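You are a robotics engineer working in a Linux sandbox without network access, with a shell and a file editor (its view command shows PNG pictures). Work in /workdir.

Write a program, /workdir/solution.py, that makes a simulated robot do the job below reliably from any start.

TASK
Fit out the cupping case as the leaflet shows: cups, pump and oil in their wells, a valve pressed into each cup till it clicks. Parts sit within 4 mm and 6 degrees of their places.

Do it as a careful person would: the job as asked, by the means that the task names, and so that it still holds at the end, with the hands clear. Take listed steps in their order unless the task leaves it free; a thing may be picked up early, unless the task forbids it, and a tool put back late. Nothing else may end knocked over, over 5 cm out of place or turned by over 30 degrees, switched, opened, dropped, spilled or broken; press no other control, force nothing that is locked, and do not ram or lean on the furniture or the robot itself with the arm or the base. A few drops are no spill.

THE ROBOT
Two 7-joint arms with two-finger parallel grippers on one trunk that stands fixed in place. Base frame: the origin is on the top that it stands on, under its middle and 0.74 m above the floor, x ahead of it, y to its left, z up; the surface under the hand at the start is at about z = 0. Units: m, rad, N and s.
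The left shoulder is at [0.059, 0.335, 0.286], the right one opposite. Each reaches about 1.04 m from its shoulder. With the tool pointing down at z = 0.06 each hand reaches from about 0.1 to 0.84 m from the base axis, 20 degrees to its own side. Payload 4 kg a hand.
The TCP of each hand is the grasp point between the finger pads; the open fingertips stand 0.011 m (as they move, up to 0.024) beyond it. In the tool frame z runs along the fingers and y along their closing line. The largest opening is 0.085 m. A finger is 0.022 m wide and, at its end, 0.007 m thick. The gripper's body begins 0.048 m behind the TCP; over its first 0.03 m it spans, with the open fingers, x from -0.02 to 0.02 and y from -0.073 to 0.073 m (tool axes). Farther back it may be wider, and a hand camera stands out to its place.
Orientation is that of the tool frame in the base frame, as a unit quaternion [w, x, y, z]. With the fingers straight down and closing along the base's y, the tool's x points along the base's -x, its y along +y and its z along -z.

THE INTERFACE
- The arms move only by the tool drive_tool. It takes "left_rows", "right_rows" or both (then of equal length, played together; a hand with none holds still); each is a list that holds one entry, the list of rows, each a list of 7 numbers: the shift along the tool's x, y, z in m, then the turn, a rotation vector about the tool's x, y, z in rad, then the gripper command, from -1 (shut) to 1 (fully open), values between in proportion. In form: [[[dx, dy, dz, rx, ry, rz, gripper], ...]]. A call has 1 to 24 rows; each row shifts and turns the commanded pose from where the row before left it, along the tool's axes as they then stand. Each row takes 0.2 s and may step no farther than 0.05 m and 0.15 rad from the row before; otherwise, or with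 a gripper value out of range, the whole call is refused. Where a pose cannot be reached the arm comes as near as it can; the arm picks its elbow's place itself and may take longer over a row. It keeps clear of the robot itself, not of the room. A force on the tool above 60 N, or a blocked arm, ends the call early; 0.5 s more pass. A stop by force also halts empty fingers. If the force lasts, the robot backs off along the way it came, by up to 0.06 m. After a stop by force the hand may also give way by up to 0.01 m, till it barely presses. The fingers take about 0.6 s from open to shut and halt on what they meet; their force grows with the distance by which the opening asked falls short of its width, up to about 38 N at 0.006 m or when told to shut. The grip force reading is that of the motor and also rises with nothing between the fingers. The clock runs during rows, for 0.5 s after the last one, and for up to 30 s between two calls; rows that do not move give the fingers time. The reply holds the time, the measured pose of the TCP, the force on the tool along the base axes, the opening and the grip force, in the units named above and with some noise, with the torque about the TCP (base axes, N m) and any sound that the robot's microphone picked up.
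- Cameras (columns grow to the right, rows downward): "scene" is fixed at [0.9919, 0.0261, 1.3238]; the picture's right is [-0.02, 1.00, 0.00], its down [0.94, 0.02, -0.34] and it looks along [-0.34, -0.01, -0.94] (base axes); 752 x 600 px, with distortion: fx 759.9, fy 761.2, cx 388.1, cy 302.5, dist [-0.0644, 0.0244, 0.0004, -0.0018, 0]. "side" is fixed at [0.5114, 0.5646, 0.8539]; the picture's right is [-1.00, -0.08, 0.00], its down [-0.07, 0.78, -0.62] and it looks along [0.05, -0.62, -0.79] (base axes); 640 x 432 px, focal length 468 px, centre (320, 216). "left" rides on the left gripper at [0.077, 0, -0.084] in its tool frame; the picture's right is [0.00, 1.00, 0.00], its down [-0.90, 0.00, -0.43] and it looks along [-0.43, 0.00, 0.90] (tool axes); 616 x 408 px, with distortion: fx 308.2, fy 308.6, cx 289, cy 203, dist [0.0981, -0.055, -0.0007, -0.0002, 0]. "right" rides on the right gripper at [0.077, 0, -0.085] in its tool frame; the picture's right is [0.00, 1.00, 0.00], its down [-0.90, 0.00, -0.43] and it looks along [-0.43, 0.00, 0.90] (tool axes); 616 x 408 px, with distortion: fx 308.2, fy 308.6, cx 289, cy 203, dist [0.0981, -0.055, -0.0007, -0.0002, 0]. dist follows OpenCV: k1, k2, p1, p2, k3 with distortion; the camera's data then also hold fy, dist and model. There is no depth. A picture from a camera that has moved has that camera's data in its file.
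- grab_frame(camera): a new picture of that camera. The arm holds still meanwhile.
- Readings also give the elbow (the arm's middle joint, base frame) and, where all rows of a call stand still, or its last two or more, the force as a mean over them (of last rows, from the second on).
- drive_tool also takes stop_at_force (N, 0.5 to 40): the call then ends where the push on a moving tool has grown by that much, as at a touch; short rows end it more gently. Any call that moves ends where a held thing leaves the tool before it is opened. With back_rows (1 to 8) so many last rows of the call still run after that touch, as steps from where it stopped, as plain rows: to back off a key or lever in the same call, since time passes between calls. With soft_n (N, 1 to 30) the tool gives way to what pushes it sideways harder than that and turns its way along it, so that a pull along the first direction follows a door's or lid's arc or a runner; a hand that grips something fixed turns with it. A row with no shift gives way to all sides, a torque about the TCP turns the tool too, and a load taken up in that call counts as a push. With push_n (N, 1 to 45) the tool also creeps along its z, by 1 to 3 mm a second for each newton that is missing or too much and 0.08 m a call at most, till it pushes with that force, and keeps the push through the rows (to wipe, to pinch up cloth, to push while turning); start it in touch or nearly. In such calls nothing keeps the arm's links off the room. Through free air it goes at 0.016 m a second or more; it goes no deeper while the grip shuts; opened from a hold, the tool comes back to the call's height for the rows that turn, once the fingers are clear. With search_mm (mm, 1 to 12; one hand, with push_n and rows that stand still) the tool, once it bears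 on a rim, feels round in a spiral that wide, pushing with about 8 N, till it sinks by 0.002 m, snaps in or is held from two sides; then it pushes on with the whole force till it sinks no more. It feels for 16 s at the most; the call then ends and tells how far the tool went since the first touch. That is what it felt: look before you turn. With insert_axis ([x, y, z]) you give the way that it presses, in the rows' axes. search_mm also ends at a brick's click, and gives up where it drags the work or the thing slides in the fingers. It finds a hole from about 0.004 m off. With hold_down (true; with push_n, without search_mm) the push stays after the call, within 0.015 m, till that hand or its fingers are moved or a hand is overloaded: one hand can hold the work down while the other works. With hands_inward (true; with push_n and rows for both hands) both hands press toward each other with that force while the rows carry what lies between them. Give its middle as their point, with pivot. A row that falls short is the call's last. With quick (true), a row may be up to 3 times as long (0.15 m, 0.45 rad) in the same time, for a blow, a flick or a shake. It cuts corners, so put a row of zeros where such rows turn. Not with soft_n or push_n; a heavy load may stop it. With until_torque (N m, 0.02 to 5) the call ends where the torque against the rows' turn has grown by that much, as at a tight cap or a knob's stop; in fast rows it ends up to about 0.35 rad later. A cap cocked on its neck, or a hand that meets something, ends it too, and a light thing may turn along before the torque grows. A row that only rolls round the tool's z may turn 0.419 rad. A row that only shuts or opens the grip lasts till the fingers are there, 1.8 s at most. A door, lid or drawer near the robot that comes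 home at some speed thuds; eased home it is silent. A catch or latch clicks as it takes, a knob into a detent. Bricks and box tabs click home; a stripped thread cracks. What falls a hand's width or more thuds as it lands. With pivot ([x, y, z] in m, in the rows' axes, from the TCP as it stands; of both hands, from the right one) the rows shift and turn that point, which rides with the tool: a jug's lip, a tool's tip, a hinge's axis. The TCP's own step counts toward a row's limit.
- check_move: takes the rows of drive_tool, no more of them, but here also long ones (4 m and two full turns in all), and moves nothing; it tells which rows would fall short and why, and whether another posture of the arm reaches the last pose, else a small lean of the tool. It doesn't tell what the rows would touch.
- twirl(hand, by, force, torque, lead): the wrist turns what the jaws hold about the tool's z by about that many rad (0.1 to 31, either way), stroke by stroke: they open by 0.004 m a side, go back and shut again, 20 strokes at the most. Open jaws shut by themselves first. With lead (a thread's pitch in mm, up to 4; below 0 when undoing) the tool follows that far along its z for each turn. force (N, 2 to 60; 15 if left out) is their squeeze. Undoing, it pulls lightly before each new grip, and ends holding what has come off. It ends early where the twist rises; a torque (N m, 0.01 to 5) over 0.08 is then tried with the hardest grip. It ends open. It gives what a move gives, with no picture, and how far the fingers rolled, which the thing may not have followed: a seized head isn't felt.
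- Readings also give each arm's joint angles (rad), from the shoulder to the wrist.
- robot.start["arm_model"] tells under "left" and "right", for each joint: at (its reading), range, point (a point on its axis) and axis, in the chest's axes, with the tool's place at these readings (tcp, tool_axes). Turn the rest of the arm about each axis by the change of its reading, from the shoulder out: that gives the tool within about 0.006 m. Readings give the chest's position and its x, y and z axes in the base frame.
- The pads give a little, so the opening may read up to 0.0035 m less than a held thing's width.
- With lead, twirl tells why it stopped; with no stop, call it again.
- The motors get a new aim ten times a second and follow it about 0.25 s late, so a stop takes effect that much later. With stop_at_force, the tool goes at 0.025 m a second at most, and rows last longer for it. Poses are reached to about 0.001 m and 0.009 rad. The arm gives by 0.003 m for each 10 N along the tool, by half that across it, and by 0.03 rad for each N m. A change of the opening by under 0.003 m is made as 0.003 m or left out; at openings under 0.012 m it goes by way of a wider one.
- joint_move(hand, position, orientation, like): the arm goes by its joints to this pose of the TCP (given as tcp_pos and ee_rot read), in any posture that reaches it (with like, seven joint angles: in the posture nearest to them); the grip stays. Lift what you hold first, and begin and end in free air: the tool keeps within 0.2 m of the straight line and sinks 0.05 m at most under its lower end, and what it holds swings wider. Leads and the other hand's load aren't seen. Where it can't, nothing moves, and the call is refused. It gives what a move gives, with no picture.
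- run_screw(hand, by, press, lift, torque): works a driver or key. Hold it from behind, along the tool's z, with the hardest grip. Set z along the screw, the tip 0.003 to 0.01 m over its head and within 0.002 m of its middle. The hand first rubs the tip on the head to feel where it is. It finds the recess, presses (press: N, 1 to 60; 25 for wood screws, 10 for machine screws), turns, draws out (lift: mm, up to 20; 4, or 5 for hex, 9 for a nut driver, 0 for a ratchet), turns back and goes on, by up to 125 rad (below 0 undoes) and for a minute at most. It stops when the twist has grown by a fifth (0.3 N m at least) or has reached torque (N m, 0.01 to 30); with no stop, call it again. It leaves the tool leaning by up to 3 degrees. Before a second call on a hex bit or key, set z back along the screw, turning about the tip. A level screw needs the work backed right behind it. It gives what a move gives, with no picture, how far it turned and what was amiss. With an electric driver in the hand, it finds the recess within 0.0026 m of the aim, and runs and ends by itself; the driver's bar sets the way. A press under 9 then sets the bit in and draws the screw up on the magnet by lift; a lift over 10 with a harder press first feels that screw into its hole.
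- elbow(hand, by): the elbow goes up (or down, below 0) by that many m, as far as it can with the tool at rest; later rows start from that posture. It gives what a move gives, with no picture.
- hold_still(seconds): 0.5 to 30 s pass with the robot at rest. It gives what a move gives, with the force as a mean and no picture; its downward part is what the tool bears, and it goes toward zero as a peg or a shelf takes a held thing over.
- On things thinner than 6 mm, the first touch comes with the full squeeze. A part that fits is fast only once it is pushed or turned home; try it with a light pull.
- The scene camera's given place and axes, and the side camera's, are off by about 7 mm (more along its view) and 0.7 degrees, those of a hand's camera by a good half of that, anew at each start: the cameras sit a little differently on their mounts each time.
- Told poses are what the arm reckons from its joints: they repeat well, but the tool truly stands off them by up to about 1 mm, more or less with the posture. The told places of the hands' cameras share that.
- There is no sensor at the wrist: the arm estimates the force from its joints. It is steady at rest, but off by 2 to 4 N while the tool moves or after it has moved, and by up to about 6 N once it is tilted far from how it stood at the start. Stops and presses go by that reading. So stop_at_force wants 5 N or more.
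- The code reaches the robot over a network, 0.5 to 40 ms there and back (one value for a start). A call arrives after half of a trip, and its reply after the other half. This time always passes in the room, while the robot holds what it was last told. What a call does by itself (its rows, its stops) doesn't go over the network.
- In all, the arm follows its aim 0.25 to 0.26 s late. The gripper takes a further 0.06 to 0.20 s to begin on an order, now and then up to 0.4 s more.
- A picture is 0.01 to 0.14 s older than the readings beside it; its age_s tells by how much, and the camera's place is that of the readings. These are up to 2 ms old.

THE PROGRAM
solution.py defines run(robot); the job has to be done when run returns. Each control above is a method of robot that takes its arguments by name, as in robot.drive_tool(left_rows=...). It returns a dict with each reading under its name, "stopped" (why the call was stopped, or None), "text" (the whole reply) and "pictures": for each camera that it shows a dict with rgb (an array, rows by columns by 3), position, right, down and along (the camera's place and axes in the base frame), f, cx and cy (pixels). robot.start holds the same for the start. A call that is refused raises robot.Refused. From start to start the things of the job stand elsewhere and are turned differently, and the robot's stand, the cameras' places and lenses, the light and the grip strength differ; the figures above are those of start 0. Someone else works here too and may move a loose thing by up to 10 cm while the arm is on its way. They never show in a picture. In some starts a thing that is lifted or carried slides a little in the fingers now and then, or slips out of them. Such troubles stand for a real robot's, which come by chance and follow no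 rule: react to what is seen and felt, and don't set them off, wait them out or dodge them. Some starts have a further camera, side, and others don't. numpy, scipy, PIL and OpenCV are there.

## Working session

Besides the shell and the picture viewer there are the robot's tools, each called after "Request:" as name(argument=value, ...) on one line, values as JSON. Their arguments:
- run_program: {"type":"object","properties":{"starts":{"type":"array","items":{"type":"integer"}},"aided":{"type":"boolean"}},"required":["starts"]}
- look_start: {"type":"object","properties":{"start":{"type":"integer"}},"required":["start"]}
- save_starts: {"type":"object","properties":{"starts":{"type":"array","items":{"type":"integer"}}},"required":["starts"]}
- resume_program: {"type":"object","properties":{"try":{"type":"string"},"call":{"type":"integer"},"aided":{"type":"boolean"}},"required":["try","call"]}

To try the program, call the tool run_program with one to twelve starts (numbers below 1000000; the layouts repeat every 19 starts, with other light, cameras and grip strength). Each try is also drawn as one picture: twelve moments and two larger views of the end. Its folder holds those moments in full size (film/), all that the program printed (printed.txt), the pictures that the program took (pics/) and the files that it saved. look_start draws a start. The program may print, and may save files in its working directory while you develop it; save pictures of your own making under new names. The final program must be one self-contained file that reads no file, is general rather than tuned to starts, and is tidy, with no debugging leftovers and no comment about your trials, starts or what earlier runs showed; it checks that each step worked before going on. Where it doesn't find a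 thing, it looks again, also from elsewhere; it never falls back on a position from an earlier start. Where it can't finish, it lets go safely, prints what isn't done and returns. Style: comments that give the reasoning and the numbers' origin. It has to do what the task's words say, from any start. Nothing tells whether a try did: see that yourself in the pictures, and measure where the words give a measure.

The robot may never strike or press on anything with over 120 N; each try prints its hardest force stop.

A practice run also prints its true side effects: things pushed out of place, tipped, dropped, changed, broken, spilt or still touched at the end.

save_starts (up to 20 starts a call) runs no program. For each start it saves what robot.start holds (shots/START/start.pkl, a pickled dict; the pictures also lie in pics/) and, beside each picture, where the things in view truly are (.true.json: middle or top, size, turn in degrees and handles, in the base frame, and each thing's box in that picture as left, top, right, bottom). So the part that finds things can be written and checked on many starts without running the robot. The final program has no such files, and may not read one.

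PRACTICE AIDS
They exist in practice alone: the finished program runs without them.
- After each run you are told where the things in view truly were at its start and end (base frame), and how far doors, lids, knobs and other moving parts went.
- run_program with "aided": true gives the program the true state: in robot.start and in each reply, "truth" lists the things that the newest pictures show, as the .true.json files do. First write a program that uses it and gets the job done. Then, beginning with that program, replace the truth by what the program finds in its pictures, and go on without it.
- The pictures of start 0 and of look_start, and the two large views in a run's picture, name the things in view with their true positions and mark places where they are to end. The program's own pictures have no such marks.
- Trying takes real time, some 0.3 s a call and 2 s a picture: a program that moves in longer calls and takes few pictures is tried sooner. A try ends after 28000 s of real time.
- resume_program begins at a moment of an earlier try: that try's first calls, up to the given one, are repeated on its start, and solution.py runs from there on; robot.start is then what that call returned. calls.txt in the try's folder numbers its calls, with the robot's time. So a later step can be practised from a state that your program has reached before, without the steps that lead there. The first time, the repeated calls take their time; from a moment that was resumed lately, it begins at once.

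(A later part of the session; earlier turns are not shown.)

Request:
run_program(starts=[146,147,148,149,150,151,152,153,154,156,157,158])

```text
start 146: the program ran to its end; ended at 459 s after 416 calls; force stops 0; side effects: none; picture: runs/031_start146/film.png
truly, at the start (base frame, m): cupping case middle [0.484, -0.015, 0.011], turned 74.0 degrees; large vacuum cup middle [0.602, -0.259, 0.033], turned -90.0 degrees; large vacuum cup middle [0.788, -0.19, 0.033], turned 138.0 degrees; medium vacuum cup middle [0.681, -0.309, 0.033], turned 138.0 degrees; medium vacuum cup middle [0.675, -0.196, 0.033], turned 138.0 degrees; small vacuum cup middle [0.734, -0.25, 0.033], turned 138.0 degrees; small vacuum cup middle [0.728, -0.137, 0.033], turned 138.0 degrees; hand pump middle [0.207, 0.158, 0.017], turned -136.0 degrees; glide oil bottle middle [0.207, 0.073, 0.042], turned -2.0 degrees; cup valve middle [0.375, 0.203, 0.018], turned 134.0 degrees; cup valve middle [0.342, 0.172, 0.018], turned 134.0 degrees; cup valve middle [0.34, 0.239, 0.018], turned 134.0 degrees; cup valve middle [0.308, 0.208, 0.018], turned 134.0 degrees; cup valve middle [0.306, 0.275, 0.018], turned 134.0 degrees; cup valve middle [0.273, 0.244, 0.018], turned 134.0 degrees; leaflet middle [0.249, -0.217, 0.133], turned 135.0 degrees
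truly, at the end (base frame, m): cupping case middle [0.484, -0.015, 0.011], turned 74.0 degrees; large vacuum cup middle [0.396, -0.087, 0.038], turned -62.0 degrees; large vacuum cup middle [0.467, -0.108, 0.038], turned 122.0 degrees; medium vacuum cup middle [0.417, -0.011, 0.038], turned 178.0 degrees; medium vacuum cup middle [0.487, -0.032, 0.038], turned 132.0 degrees; small vacuum cup middle [0.437, 0.057, 0.038], turned 166.0 degrees; small vacuum cup middle [0.508, 0.037, 0.038], turned 150.0 degrees; hand pump middle [0.548, -0.059, 0.022], turned 74.0 degrees; glide oil bottle middle [0.488, 0.101, 0.047], turned 53.0 degrees; cup valve middle [0.487, -0.032, 0.073], turned 132.0 degrees; cup valve middle [0.417, -0.011, 0.073], turned 137.0 degrees; cup valve middle [0.396, -0.087, 0.073], turned 129.0 degrees; cup valve middle [0.467, -0.108, 0.073], turned 132.0 degrees; cup valve middle [0.508, 0.037, 0.073], turned 128.0 degrees; cup valve middle [0.437, 0.057, 0.073], turned 134.0 degrees
Retrying: the medium cup is no longer under the hand.
The case is fitted out.

start 147: the program ran to its end; ended at 445 s after 406 calls; force stops 0; side effects: none; picture: runs/031_start147/film.png
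truly, at the start (base frame, m): cupping case middle [0.437, 0.002, 0.011], turned 96.0 degrees; large vacuum cup middle [0.359, -0.236, 0.033], turned 86.0 degrees; large vacuum cup middle [0.513, -0.327, 0.033], turned 86.0 degrees; medium vacuum cup middle [0.353, -0.316, 0.033], turned 86.0 degrees; medium vacuum cup middle [0.439, -0.242, 0.033], turned 86.0 degrees; small vacuum cup middle [0.433, -0.322, 0.033], turned 86.0 degrees; small vacuum cup middle [0.518, -0.247, 0.033], turned 86.0 degrees; hand pump middle [0.421, 0.318, 0.017], turned -174.0 degrees; glide oil bottle middle [0.375, 0.209, 0.042], turned 38.0 degrees; cup valve middle [0.58, 0.249, 0.018], turned 96.0 degrees; cup valve middle [0.535, 0.245, 0.018], turned 96.0 degrees; cup valve middle [0.575, 0.299, 0.018], turned 96.0 degrees; cup valve middle [0.531, 0.295, 0.018], turned 96.0 degrees; cup valve middle [0.571, 0.349, 0.018], turned 96.0 degrees; cup valve middle [0.526, 0.344, 0.018], turned 96.0 degrees; valve tray middle [0.476, 0.289, 0.007], turned 96.0 degrees
truly, at the end (base frame, m): cupping case middle [0.437, 0.002, 0.011], turned 96.0 degrees; large vacuum cup middle [0.382, -0.097, 0.038], turned 80.0 degrees; large vacuum cup middle [0.456, -0.09, 0.038], turned 106.0 degrees; medium vacuum cup middle [0.447, -0.012, 0.038], turned 100.0 degrees; medium vacuum cup middle [0.374, -0.021, 0.038], turned 110.0 degrees; small vacuum cup middle [0.366, 0.05, 0.038], turned 125.0 degrees; small vacuum cup middle [0.439, 0.058, 0.038], turned 110.0 degrees; hand pump middle [0.515, -0.014, 0.022], turned 96.0 degrees; glide oil bottle middle [0.397, 0.111, 0.047], turned 38.0 degrees; cup valve middle [0.439, 0.058, 0.073], turned 88.0 degrees; cup valve middle [0.366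, 0.05, 0.073], turned 98.0 degrees; cup valve middle [0.447, -0.012, 0.073], turned 91.0 degrees; cup valve middle [0.456, -0.09, 0.074], turned 99.0 degrees; cup valve middle [0.374, -0.021, 0.073], turned 91.0 degrees; cup valve middle [0.382, -0.097, 0.073], turned 96.0 degrees
The case is fitted out.

start 148: the program ran to its end; ended at 484 s after 435 calls; force stops 0; side effects: none; picture: runs/031_start148/film.png
truly, at the start (base frame, m): cupping case middle [0.472, -0.025, 0.011], turned -146.0 degrees; large vacuum cup middle [0.631, -0.251, 0.033], turned 138.0 degrees; large vacuum cup middle [0.798, -0.186, 0.033], turned 138.0 degrees; medium vacuum cup middle [0.691, -0.305, 0.033], turned 138.0 degrees; medium vacuum cup middle [0.685, -0.192, 0.033], turned 138.0 degrees; small vacuum cup middle [0.744, -0.245, 0.033], turned 138.0 degrees; small vacuum cup middle [0.739, -0.132, 0.033], turned 138.0 degrees; hand pump middle [0.209, 0.157, 0.017], turned -146.0 degrees; glide oil bottle middle [0.242, 0.076, 0.042], turned 134.0 degrees; cup valve middle [0.382, 0.171, 0.018], turned 124.0 degrees; cup valve middle [0.345, 0.147, 0.018], turned 124.0 degrees; cup valve middle [0.355, 0.213, 0.018], turned 124.0 degrees; cup valve middle [0.317, 0.188, 0.018], turned 124.0 degrees; cup valve middle [0.327, 0.255, 0.018], turned 124.0 degrees; cup valve middle [0.289, 0.23, 0.018], turned 124.0 degrees; valve tray middle [0.271, 0.158, 0.007], turned 124.0 degrees
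truly, at the end (base frame, m): cupping case middle [0.472, -0.025, 0.011], turned -146.0 degrees; large vacuum cup middle [0.586, -0.028, 0.038], turned 137.0 degrees; large vacuum cup middle [0.546, 0.034, 0.038], turned 132.0 degrees; medium vacuum cup middle [0.523, -0.071, 0.038], turned 142.0 degrees; medium vacuum cup middle [0.482, -0.009, 0.038], turned 140.0 degrees; small vacuum cup middle [0.463, -0.111, 0.038], turned 136.0 degrees; small vacuum cup middle [0.421, -0.05, 0.038], turned 136.0 degrees; hand pump middle [0.453, 0.05, 0.022], turned -146.0 degrees; glide oil bottle middle [0.395, -0.112, 0.047], turned 158.0 degrees; cup valve middle [0.421, -0.05, 0.073], turned 127.0 degrees; cup valve middle [0.523, -0.071, 0.073], turned 128.0 degrees; cup valve middle [0.482, -0.009, 0.073], turned 123.0 degrees; cup valve middle [0.546, 0.034, 0.073], turned 121.0 degrees; cup valve middle [0.463, -0.111, 0.073], turned 121.0 degrees; cup valve middle [0.586, -0.028, 0.073], turned 120.0 degrees
Retrying: the fingers met something on their way down to the small cup.
The case is fitted out.

start 149: the program ran to its end; ended at 437 s after 403 calls; force stops 0; side effects: none; picture: runs/031_start149/film.png
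truly, at the start (base frame, m): cupping case middle [0.446, -0.052, 0.011], turned 134.0 degrees; large vacuum cup middle [0.59, -0.214, 0.033], turned 133.0 degrees; large vacuum cup middle [0.762, -0.163, 0.033], turned 133.0 degrees; medium vacuum cup middle [0.645, -0.272, 0.033], turned 133.0 degrees; medium vacuum cup middle [0.649, -0.159, 0.033], turned 133.0 degrees; small vacuum cup middle [0.703, -0.218, 0.033], turned 133.0 degrees; small vacuum cup middle [0.707, -0.105, 0.033], turned 133.0 degrees; hand pump middle [0.207, 0.157, 0.017], turned -128.0 degrees; glide oil bottle middle [0.232, 0.086, 0.042], turned -134.0 degrees; cup valve middle [0.366, 0.226, 0.018], turned 142.0 degrees; cup valve middle [0.339, 0.191, 0.018], turned 142.0 degrees; cup valve middle [0.326, 0.257, 0.018], turned 142.0 degrees; cup valve middle [0.299, 0.221, 0.018], turned 142.0 degrees; cup valve middle [0.287, 0.287, 0.018], turned 142.0 degrees; cup valve middle [0.259, 0.252, 0.018], turned 142.0 degrees; leaflet middle [0.254, -0.205, 0.133], turned 136.0 degrees
truly, at the end (base frame, m): cupping case middle [0.446, -0.052, 0.011], turned 134.0 degrees; large vacuum cup middle [0.463, -0.165, 0.038], turned 131.0 degrees; large vacuum cup middle [0.516, -0.115, 0.038], turned 134.0 degrees; medium vacuum cup middle [0.409, -0.11, 0.038], turned 137.0 degrees; medium vacuum cup middle [0.462, -0.058, 0.038], turned 152.0 degrees; small vacuum cup middle [0.359, -0.059, 0.038], turned 165.0 degrees; small vacuum cup middle [0.412, -0.006, 0.038], turned 134.0 degrees; hand pump middle [0.516, -0.02, 0.022], turned 134.0 degrees; glide oil bottle middle [0.347, 0.008, 0.047], turned -164.0 degrees; cup valve middle [0.462, -0.058, 0.073], turned 139.0 degrees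; cup valve middle [0.516, -0.115, 0.073], turned 140.0 degrees; cup valve middle [0.409, -0.11, 0.073], turned 144.0 degrees; cup valve middle [0.463, -0.165, 0.073], turned 144.0 degrees; cup valve middle [0.412, -0.006, 0.073], turned 137.0 degrees; cup valve middle [0.359, -0.059, 0.073], turned 148.0 degrees
The case is fitted out.

start 150: the program ran to its end; ended at 490 s after 435 calls; force stops 0; side effects: none; picture: runs/031_start150/film.png
truly, at the start (base frame, m): cupping case middle [0.483, -0.006, 0.011], turned 15.0 degrees; large vacuum cup middle [0.535, -0.33, 0.029], turned 42.0 degrees; large vacuum cup middle [0.743, -0.198, 0.033], turned 135.0 degrees; medium vacuum cup middle [0.629, -0.311, 0.033], turned 135.0 degrees; medium vacuum cup middle [0.629, -0.198, 0.033], turned 135.0 degrees; small vacuum cup middle [0.686, -0.255, 0.033], turned 135.0 degrees; small vacuum cup middle [0.686, -0.141, 0.033], turned 135.0 degrees; hand pump middle [0.208, 0.15, 0.017], turned -135.0 degrees; glide oil bottle middle [0.241, 0.098, 0.042], turned -52.0 degrees; cup valve middle [0.375, 0.198, 0.018], turned 135.0 degrees; cup valve middle [0.343, 0.166, 0.018], turned 135.0 degrees; cup valve middle [0.339, 0.233, 0.018], turned 135.0 degrees; cup valve middle [0.308, 0.202, 0.018], turned 135.0 degrees; cup valve middle [0.304, 0.269, 0.018], turned 135.0 degrees; cup valve middle [0.272, 0.237, 0.018], turned 135.0 degrees; leaflet middle [0.253, -0.213, 0.133], turned 137.0 degrees
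truly, at the end (base frame, m): cupping case middle [0.483, -0.006, 0.011], turned 15.0 degrees; large vacuum cup middle [0.375, 0.033, 0.038], turned 90.0 degrees; large vacuum cup middle [0.394, -0.038, 0.038], turned -171.0 degrees; medium vacuum cup middle [0.47, -0.019, 0.038], turned 113.0 degrees; medium vacuum cup middle [0.451, 0.053, 0.038], turned 132.0 degrees; small vacuum cup middle [0.52, 0.071, 0.038], turned 170.0 degrees; small vacuum cup middle [0.538, 0.001, 0.038], turned 153.0 degrees; hand pump middle [0.477, -0.084, 0.022], turned 16.0 degrees; glide oil bottle middle [0.584, 0.05, 0.047], turned -49.0 degrees; cup valve middle [0.52, 0.071, 0.073], turned 140.0 degrees; cup valve middle [0.375, 0.033, 0.073], turned 136.0 degrees; cup valve middle [0.47, -0.019, 0.073], turned 132.0 degrees; cup valve middle [0.451, 0.053, 0.073], turned 138.0 degrees; cup valve middle [0.538, 0.001, 0.073], turned 136.0 degrees; cup valve middle [0.394, -0.038, 0.073], turned 129.0 degrees
The case is fitted out.

start 151: the program ran to its end; ended at 449 s after 409 calls; force stops 0; side effects: none; picture: runs/031_start151/film.png
truly, at the start (base frame, m): cupping case middle [0.466, -0.017, 0.011], turned 138.0 degrees; large vacuum cup middle [0.604, -0.244, 0.033], turned 144.0 degrees; large vacuum cup middle [0.763, -0.161, 0.033], turned 144.0 degrees; medium vacuum cup middle [0.669, -0.291, 0.033], turned 144.0 degrees; medium vacuum cup middle [0.651, -0.179, 0.033], turned 144.0 degrees; small vacuum cup middle [0.716, -0.226, 0.033], turned 144.0 degrees; small vacuum cup middle [0.698, -0.114, 0.033], turned 144.0 degrees; hand pump middle [0.212, 0.164, 0.017], turned -134.0 degrees; glide oil bottle middle [0.284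, 0.09, 0.042], turned 37.0 degrees; cup valve middle [0.378, 0.215, 0.018], turned 136.0 degrees; cup valve middle [0.347, 0.182, 0.018], turned 136.0 degrees; cup valve middle [0.342, 0.25, 0.018], turned 136.0 degrees; cup valve middle [0.311, 0.217, 0.018], turned 136.0 degrees; cup valve middle [0.306, 0.284, 0.018], turned 136.0 degrees; cup valve middle [0.275, 0.252, 0.018], turned 136.0 degrees; valve tray middle [0.273, 0.178, 0.007], turned 136.0 degrees
truly, at the end (base frame, m): cupping case middle [0.466, -0.017, 0.011], turned 138.0 degrees; large vacuum cup middle [0.491, -0.128, 0.038], turned 149.0 degrees; large vacuum cup middle [0.541, -0.074, 0.038], turned 147.0 degrees; medium vacuum cup middle [0.483, -0.022, 0.038], turned -149.0 degrees; medium vacuum cup middle [0.434, -0.076, 0.038], turned 141.0 degrees; small vacuum cup middle [0.382, -0.028, 0.038], turned -177.0 degrees; small vacuum cup middle [0.431, 0.027, 0.038], turned 135.0 degrees; hand pump middle [0.534, 0.021, 0.022], turned 138.0 degrees; glide oil bottle middle [0.364, 0.037, 0.047], turned 14.0 degrees; cup valve middle [0.483, -0.022, 0.073], turned 135.0 degrees; cup valve middle [0.541, -0.074, 0.073], turned 138.0 degrees; cup valve middle [0.434, -0.076, 0.073], turned 140.0 degrees; cup valve middle [0.491, -0.128, 0.073], turned 142.0 degrees; cup valve middle [0.431, 0.027, 0.073], turned 138.0 degrees; cup valve middle [0.382, -0.028, 0.073], turned 133.0 degrees; leaflet middle [0.315, -0.277, 0.133], turned 145.0 degrees
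The case is fitted out.

start 152: the program ran to its end; ended at 466 s after 417 calls; force stops 0; side effects: none; picture: runs/031_start152/film.png
truly, at the start (base frame, m): cupping case middle [0.476, -0.026, 0.011], turned -31.0 degrees; large vacuum cup middle [0.519, -0.366, 0.029], turned -137.0 degrees; large vacuum cup middle [0.791, -0.216, 0.033], turned 125.0 degrees; medium vacuum cup middle [0.661, -0.308, 0.033], turned 125.0 degrees; medium vacuum cup middle [0.68, -0.196, 0.033], turned 125.0 degrees; small vacuum cup middle [0.726, -0.262, 0.033], turned 125.0 degrees; small vacuum cup middle [0.745, -0.15, 0.033], turned 125.0 degrees; hand pump middle [0.208, 0.15, 0.017], turned -135.0 degrees; glide oil bottle middle [0.245, 0.119, 0.042], turned 17.0 degrees; cup valve middle [0.375, 0.198, 0.018], turned 135.0 degrees; cup valve middle [0.343, 0.166, 0.018], turned 135.0 degrees; cup valve middle [0.339, 0.233, 0.018], turned 135.0 degrees; cup valve middle [0.308, 0.202, 0.018], turned 135.0 degrees; cup valve middle [0.304, 0.269, 0.018], turned 135.0 degrees; cup valve middle [0.272, 0.237, 0.018], turned 135.0 degrees; valve tray middle [0.269, 0.163, 0.007], turned 135.0 degrees
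truly, at the end (base frame, m): cupping case middle [0.476, -0.026, 0.011], turned -31.0 degrees; large vacuum cup middle [0.391, 0.015, 0.038], turned -42.0 degrees; large vacuum cup middle [0.43, 0.078, 0.038], turned 130.0 degrees; medium vacuum cup middle [0.497, 0.038, 0.038], turned 129.0 degrees; medium vacuum cup middle [0.459, -0.025, 0.038], turned 162.0 degrees; small vacuum cup middle [0.557, 0.001, 0.038], turned 153.0 degrees; small vacuum cup middle [0.52, -0.062, 0.038], turned 117.0 degrees; hand pump middle [0.416, -0.077, 0.022], turned -32.0 degrees; glide oil bottle middle [0.586, -0.06, 0.047], turned -2.0 degrees; cup valve middle [0.557, 0.001, 0.073], turned 132.0 degrees; cup valve middle [0.459, -0.025, 0.073], turned 135.0 degrees; cup valve middle [0.43, 0.078, 0.073], turned 131.0 degrees; cup valve middle [0.497, 0.038, 0.073], turned 133.0 degrees; cup valve middle [0.52, -0.062, 0.073], turned 131.0 degrees; cup valve middle [0.391, 0.015, 0.073], turned 135.0 degrees
The case is fitted out.

start 153: the program ran to its end; ended at 472 s after 420 calls; force stops 0; side effects: none; picture: runs/031_start153/film.png
truly, at the start (base frame, m): cupping case middle [0.447, -0.058, 0.011], turned -43.0 degrees; large vacuum cup middle [0.538, -0.329, 0.029], turned -46.0 degrees; large vacuum cup middle [0.791, -0.206, 0.033], turned 140.0 degrees; medium vacuum cup middle [0.687, -0.328, 0.033], turned 140.0 degrees; medium vacuum cup middle [0.678, -0.215, 0.033], turned 140.0 degrees; small vacuum cup middle [0.739, -0.267, 0.033], turned 140.0 degrees; small vacuum cup middle [0.73, -0.154, 0.033], turned 140.0 degrees; hand pump middle [0.216, 0.154, 0.017], turned -128.0 degrees; glide oil bottle middle [0.251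, 0.065, 0.042], turned -41.0 degrees; cup valve middle [0.376, 0.221, 0.018], turned 142.0 degrees; cup valve middle [0.348, 0.186, 0.018], turned 142.0 degrees; cup valve middle [0.337, 0.252, 0.018], turned 142.0 degrees; cup valve middle [0.309, 0.217, 0.018], turned 142.0 degrees; cup valve middle [0.298, 0.283, 0.018], turned 142.0 degrees; cup valve middle [0.27, 0.248, 0.018], turned 142.0 degrees; valve tray middle [0.275, 0.174, 0.007], turned 142.0 degrees
truly, at the end (base frame, m): cupping case middle [0.447, -0.058, 0.011], turned -43.0 degrees; large vacuum cup middle [0.424, 0.054, 0.038], turned 1.0 degrees; large vacuum cup middle [0.372, 0.0, 0.038], turned 121.0 degrees; medium vacuum cup middle [0.43, -0.053, 0.038], turned -148.0 degrees; medium vacuum cup middle [0.48, 0.001, 0.038], turned 145.0 degrees; small vacuum cup middle [0.532, -0.049, 0.038], turned 131.0 degrees; small vacuum cup middle [0.48, -0.102, 0.038], turned 130.0 degrees; hand pump middle [0.379, -0.094, 0.022], turned -43.0 degrees; glide oil bottle middle [0.547, -0.114, 0.047], turned -59.0 degrees; cup valve middle [0.48, 0.001, 0.073], turned 143.0 degrees; cup valve middle [0.43, -0.053, 0.073], turned 140.0 degrees; cup valve middle [0.424, 0.054, 0.073], turned 147.0 degrees; cup valve middle [0.372, 0.0, 0.073], turned 146.0 degrees; cup valve middle [0.48, -0.102, 0.073], turned 147.0 degrees; cup valve middle [0.532, -0.049, 0.073], turned 137.0 degrees
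Retrying: the large cup is no longer under the hand.
The case is fitted out.

start 154: the program ran to its end; ended at 495 s after 440 calls; force stops 0; side effects: none; picture: runs/031_start154/film.png
truly, at the start (base frame, m): cupping case middle [0.473, -0.087, 0.011], turned 87.0 degrees; large vacuum cup middle [0.405, -0.37, 0.033], turned 61.0 degrees; large vacuum cup middle [0.574, -0.462, 0.033], turned 83.0 degrees; medium vacuum cup middle [0.415, -0.443, 0.033], turned 83.0 degrees; medium vacuum cup middle [0.504, -0.373, 0.033], turned 83.0 degrees; small vacuum cup middle [0.495, -0.452, 0.033], turned 83.0 degrees; small vacuum cup middle [0.584, -0.383, 0.033], turned 83.0 degrees; hand pump middle [0.414, 0.218, 0.017], turned -170.0 degrees; glide oil bottle middle [0.421, 0.166, 0.042], turned 81.0 degrees; cup valve middle [0.578, 0.161, 0.018], turned 100.0 degrees; cup valve middle [0.534, 0.154, 0.018], turned 100.0 degrees; cup valve middle [0.57, 0.21, 0.018], turned 100.0 degrees; cup valve middle [0.525, 0.203, 0.018], turned 100.0 degrees; cup valve middle [0.561, 0.26, 0.018], turned 100.0 degrees; cup valve middle [0.517, 0.252, 0.018], turned 100.0 degrees; cup tray middle [0.5, -0.413, 0.006], turned 83.0 degrees
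truly, at the end (base frame, m): cupping case middle [0.473, -0.087, 0.011], turned 87.0 degrees; large vacuum cup middle [0.476, -0.181, 0.038], turned 87.0 degrees; large vacuum cup middle [0.402, -0.178, 0.038], turned 99.0 degrees; medium vacuum cup middle [0.48, -0.103, 0.038], turned 119.0 degrees; medium vacuum cup middle [0.406, -0.098, 0.038], turned 99.0 degrees; small vacuum cup middle [0.41, -0.026, 0.038], turned 128.0 degrees; small vacuum cup middle [0.483, -0.03, 0.038], turned 112.0 degrees; hand pump middle [0.545, -0.116, 0.022], turned 87.0 degrees; glide oil bottle middle [0.45, 0.027, 0.047], turned 78.0 degrees; cup valve middle [0.41, -0.026, 0.073], turned 95.0 degrees; cup valve middle [0.483, -0.03, 0.073], turned 103.0 degrees; cup valve middle [0.48, -0.103, 0.073], turned 102.0 degrees; cup valve middle [0.406, -0.098, 0.073], turned 98.0 degrees; cup valve middle [0.402, -0.178, 0.073], turned 97.0 degrees; cup valve middle [0.476, -0.181, 0.073], turned 105.0 degrees; cup tray middle [0.5, -0.413, 0.006], turned 83.0 degrees
Retrying: the medium cup has slid in the fingers.
The case is fitted out.

start 156: the program ran to its end; ended at 442 s after 409 calls; force stops 0; side effects: none; picture: runs/031_start156/film.png
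truly, at the start (base frame, m): cupping case middle [0.453, -0.032, 0.011], turned 131.0 degrees; large vacuum cup middle [0.538, -0.346, 0.029], turned 25.0 degrees; large vacuum cup middle [0.781, -0.185, 0.033], turned 141.0 degrees; medium vacuum cup middle [0.679, -0.309, 0.033], turned 141.0 degrees; medium vacuum cup middle [0.668, -0.196, 0.033], turned 141.0 degrees; small vacuum cup middle [0.73, -0.247, 0.033], turned 141.0 degrees; small vacuum cup middle [0.719, -0.135, 0.033], turned 141.0 degrees; hand pump middle [0.222, 0.168, 0.017], turned -125.0 degrees; glide oil bottle middle [0.264, 0.05, 0.042], turned 168.0 degrees; cup valve middle [0.378, 0.244, 0.018], turned 145.0 degrees; cup valve middle [0.352, 0.207, 0.018], turned 145.0 degrees; cup valve middle [0.337, 0.273, 0.018], turned 145.0 degrees; cup valve middle [0.311, 0.236, 0.018], turned 145.0 degrees; cup valve middle [0.296, 0.301, 0.018], turned 145.0 degrees; cup valve middle [0.271, 0.265, 0.018], turned 145.0 degrees; valve tray middle [0.28, 0.191, 0.007], turned 145.0 degrees
truly, at the end (base frame, m): cupping case middle [0.453, -0.032, 0.011], turned 131.0 degrees; large vacuum cup middle [0.522, -0.098, 0.038], turned 100.0 degrees; large vacuum cup middle [0.465, -0.147, 0.038], turned 108.0 degrees; medium vacuum cup middle [0.47, -0.038, 0.038], turned 139.0 degrees; medium vacuum cup middle [0.414, -0.087, 0.038], turned 139.0 degrees; small vacuum cup middle [0.367, -0.033, 0.038], turned 143.0 degrees; small vacuum cup middle [0.423, 0.015, 0.038], turned 133.0 degrees; hand pump middle [0.526, -0.002, 0.022], turned 131.0 degrees; glide oil bottle middle [0.357, 0.033, 0.047], turned 145.0 degrees; cup valve middle [0.367, -0.033, 0.073], turned 139.0 degrees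; cup valve middle [0.47, -0.038, 0.073], turned 141.0 degrees; cup valve middle [0.414, -0.087, 0.073], turned 148.0 degrees; cup valve middle [0.522, -0.098, 0.073], turned 140.0 degrees; cup valve middle [0.423, 0.015, 0.073], turned 142.0 degrees; cup valve middle [0.465, -0.147, 0.073], turned 144.0 degrees
The case is fitted out.

start 157: the program ran to its end; ended at 433 s after 404 calls; force stops 0; side effects: none; picture: runs/031_start157/film.png
truly, at the start (base frame, m): cupping case middle [0.409, -0.015, 0.011], turned -115.0 degrees; large vacuum cup middle [0.526, -0.222, 0.033], turned 136.0 degrees; large vacuum cup middle [0.695, -0.163, 0.033], turned 136.0 degrees; medium vacuum cup middle [0.583, -0.278, 0.033], turned 136.0 degrees; medium vacuum cup middle [0.582, -0.164, 0.033], turned 136.0 degrees; small vacuum cup middle [0.639, -0.22, 0.033], turned 136.0 degrees; small vacuum cup middle [0.637, -0.107, 0.033], turned 136.0 degrees; hand pump middle [0.149, 0.173, 0.017], turned -138.0 degrees; glide oil bottle middle [0.138, 0.082, 0.042], turned -136.0 degrees; cup valve middle [0.318, 0.211, 0.018], turned 132.0 degrees; cup valve middle [0.284, 0.182, 0.018], turned 132.0 degrees; cup valve middle [0.285, 0.249, 0.018], turned 132.0 degrees; cup valve middle [0.251, 0.219, 0.018], turned 132.0 degrees; cup valve middle [0.251, 0.286, 0.018], turned 132.0 degrees; cup valve middle [0.218, 0.256, 0.018], turned 132.0 degrees; cup tray middle [0.61, -0.192, 0.006], turned 136.0 degrees
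truly, at the end (base frame, m): cupping case middle [0.409, -0.015, 0.011], turned -115.0 degrees; large vacuum cup middle [0.508, 0.041, 0.038], turned 139.0 degrees; large vacuum cup middle [0.441, 0.073, 0.038], turned 135.0 degrees; medium vacuum cup middle [0.409, 0.002, 0.038], turned 162.0 degrees; medium vacuum cup middle [0.476, -0.029, 0.038], turned 154.0 degrees; small vacuum cup middle [0.446, -0.094, 0.038], turned 168.0 degrees; small vacuum cup middle [0.379, -0.062, 0.038], turned 154.0 degrees; hand pump middle [0.353, 0.04, 0.022], turned -115.0 degrees; glide oil bottle middle [0.389, -0.13, 0.047], turned -92.0 degrees; cup valve middle [0.409, 0.002, 0.073], turned 134.0 degrees; cup valve middle [0.476, -0.029, 0.073], turned 136.0 degrees; cup valve middle [0.446, -0.094, 0.073], turned 128.0 degrees; cup valve middle [0.508, 0.041, 0.073], turned 135.0 degrees; cup valve middle [0.379, -0.062, 0.073], turned 134.0 degrees; cup valve middle [0.441, 0.073, 0.073], turned 126.0 degrees
The case is fitted out.

start 158: the program ran to its end; ended at 507 s after 444 calls; force stops 0; side effects: none; picture: runs/031_start158/film.png
truly, at the start (base frame, m): cupping case middle [0.468, -0.008, 0.011], turned 166.0 degrees; large vacuum cup middle [0.295, -0.274, 0.029], turned -105.0 degrees; large vacuum cup middle [0.559, -0.319, 0.033], turned 88.0 degrees; medium vacuum cup middle [0.399, -0.313, 0.033], turned 88.0 degrees; medium vacuum cup middle [0.482, -0.236, 0.033], turned 88.0 degrees; small vacuum cup middle [0.479, -0.316, 0.033], turned 88.0 degrees; small vacuum cup middle [0.562, -0.239, 0.033], turned 88.0 degrees; hand pump middle [0.399, 0.31, 0.017], turned -178.0 degrees; glide oil bottle middle [0.347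, 0.246, 0.042], turned 23.0 degrees; cup valve middle [0.554, 0.232, 0.018], turned 92.0 degrees; cup valve middle [0.509, 0.23, 0.018], turned 92.0 degrees; cup valve middle [0.552, 0.282, 0.018], turned 92.0 degrees; cup valve middle [0.507, 0.28, 0.018], turned 92.0 degrees; cup valve middle [0.55, 0.332, 0.018], turned 92.0 degrees; cup valve middle [0.505, 0.33, 0.018], turned 92.0 degrees; valve tray middle [0.452, 0.278, 0.007], turned 92.0 degrees
truly, at the end (base frame, m): cupping case middle [0.468, -0.008, 0.011], turned 166.0 degrees; large vacuum cup middle [0.56, -0.022, 0.038], turned -77.0 degrees; large vacuum cup middle [0.542, -0.094, 0.038], turned 85.0 degrees; medium vacuum cup middle [0.486, -0.004, 0.038], turned 89.0 degrees; medium vacuum cup middle [0.466, -0.076, 0.038], turned 108.0 degrees; small vacuum cup middle [0.396, -0.058, 0.038], turned 124.0 degrees; small vacuum cup middle [0.415, 0.014, 0.038], turned 133.0 degrees; hand pump middle [0.511, 0.057, 0.022], turned 166.0 degrees; glide oil bottle middle [0.352, -0.009, 0.047], turned 70.0 degrees; cup valve middle [0.415, 0.014, 0.073], turned 96.0 degrees; cup valve middle [0.396, -0.058, 0.073], turned 90.0 degrees; cup valve middle [0.486, -0.004, 0.073], turned 94.0 degrees; cup valve middle [0.466, -0.076, 0.073], turned 88.0 degrees; cup valve middle [0.542, -0.094, 0.073], turned 97.0 degrees; cup valve middle [0.56, -0.022, 0.073], turned 91.0 degrees
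Retrying: the large cup is no longer under the hand.
Retrying: the valve can't be got at.
The case is fitted out.
```

```bash
cd /workdir; ls; cmp solution.py /tmp/final_031.py && echo same; wc -l solution.py
```

```text
dev
pics
runs
shots
solution.py
src
start0
tab.py
v
same
1619 solution.py
```

```bash
cd /workdir; ls -d */ | head -50; ls tries 2>/dev/null | tail -20; ls runs 2>/dev/null | tail
```

```text
dev/
pics/
runs/
shots/
src/
start0/
v/
031_start148
031_start149
031_start150
031_start151
031_start152
031_start153
031_start154
031_start156
031_start157
031_start158
```

```bash
cd /workdir; ls runs/031_start146 runs/031_start158; for s in 146 147 148 149 150 151 152 153 154 156 157 158; do echo == $s; cat runs/031_start$s/printed.txt | head -20; wc -l < runs/031_start$s/calls.txt; done; ls dev
```

```text
runs/031_start146:
calls.txt
film
film.png
pics
printed.txt
solution.py

runs/031_start158:
calls.txt
film
film.png
pics
printed.txt
solution.py
== 146
Retrying: the medium cup is no longer under the hand.
The case is fitted out.
416
== 147
The case is fitted out.
406
== 148
Retrying: the fingers met something on their way down to the small cup.
The case is fitted out.
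435
== 149
The case is fitted out.
403
== 150
The case is fitted out.
435
== 151
The case is fitted out.
409
== 152
The case is fitted out.
417
== 153
Retrying: the large cup is no longer under the hand.
The case is fitted out.
420
== 154
Retrying: the medium cup has slid in the fingers.
The case is fitted out.
440
== 156
The case is fitted out.
409
== 157
The case is fitted out.
404
== 158
Retrying: the large cup is no longer under the hand.
Retrying: the valve can't be got at.
The case is fitted out.
444
aided.py
build.py
cam0.py
casefit.py
drops.py
hook.py
lg.py
lib.py
mont.py
mot.py
mot2.py
mounts.pkl
press.py
resume.py
slides.py
sum.py
t1.py
t_cal.py
t_case.py
t_det.py
t_fit.py
t_held.py
t_plan.py
t_pshape.py
t_pump.py
t_pump2.py
t_shape.py
t_shape2.py
watch.py
xp.py
```

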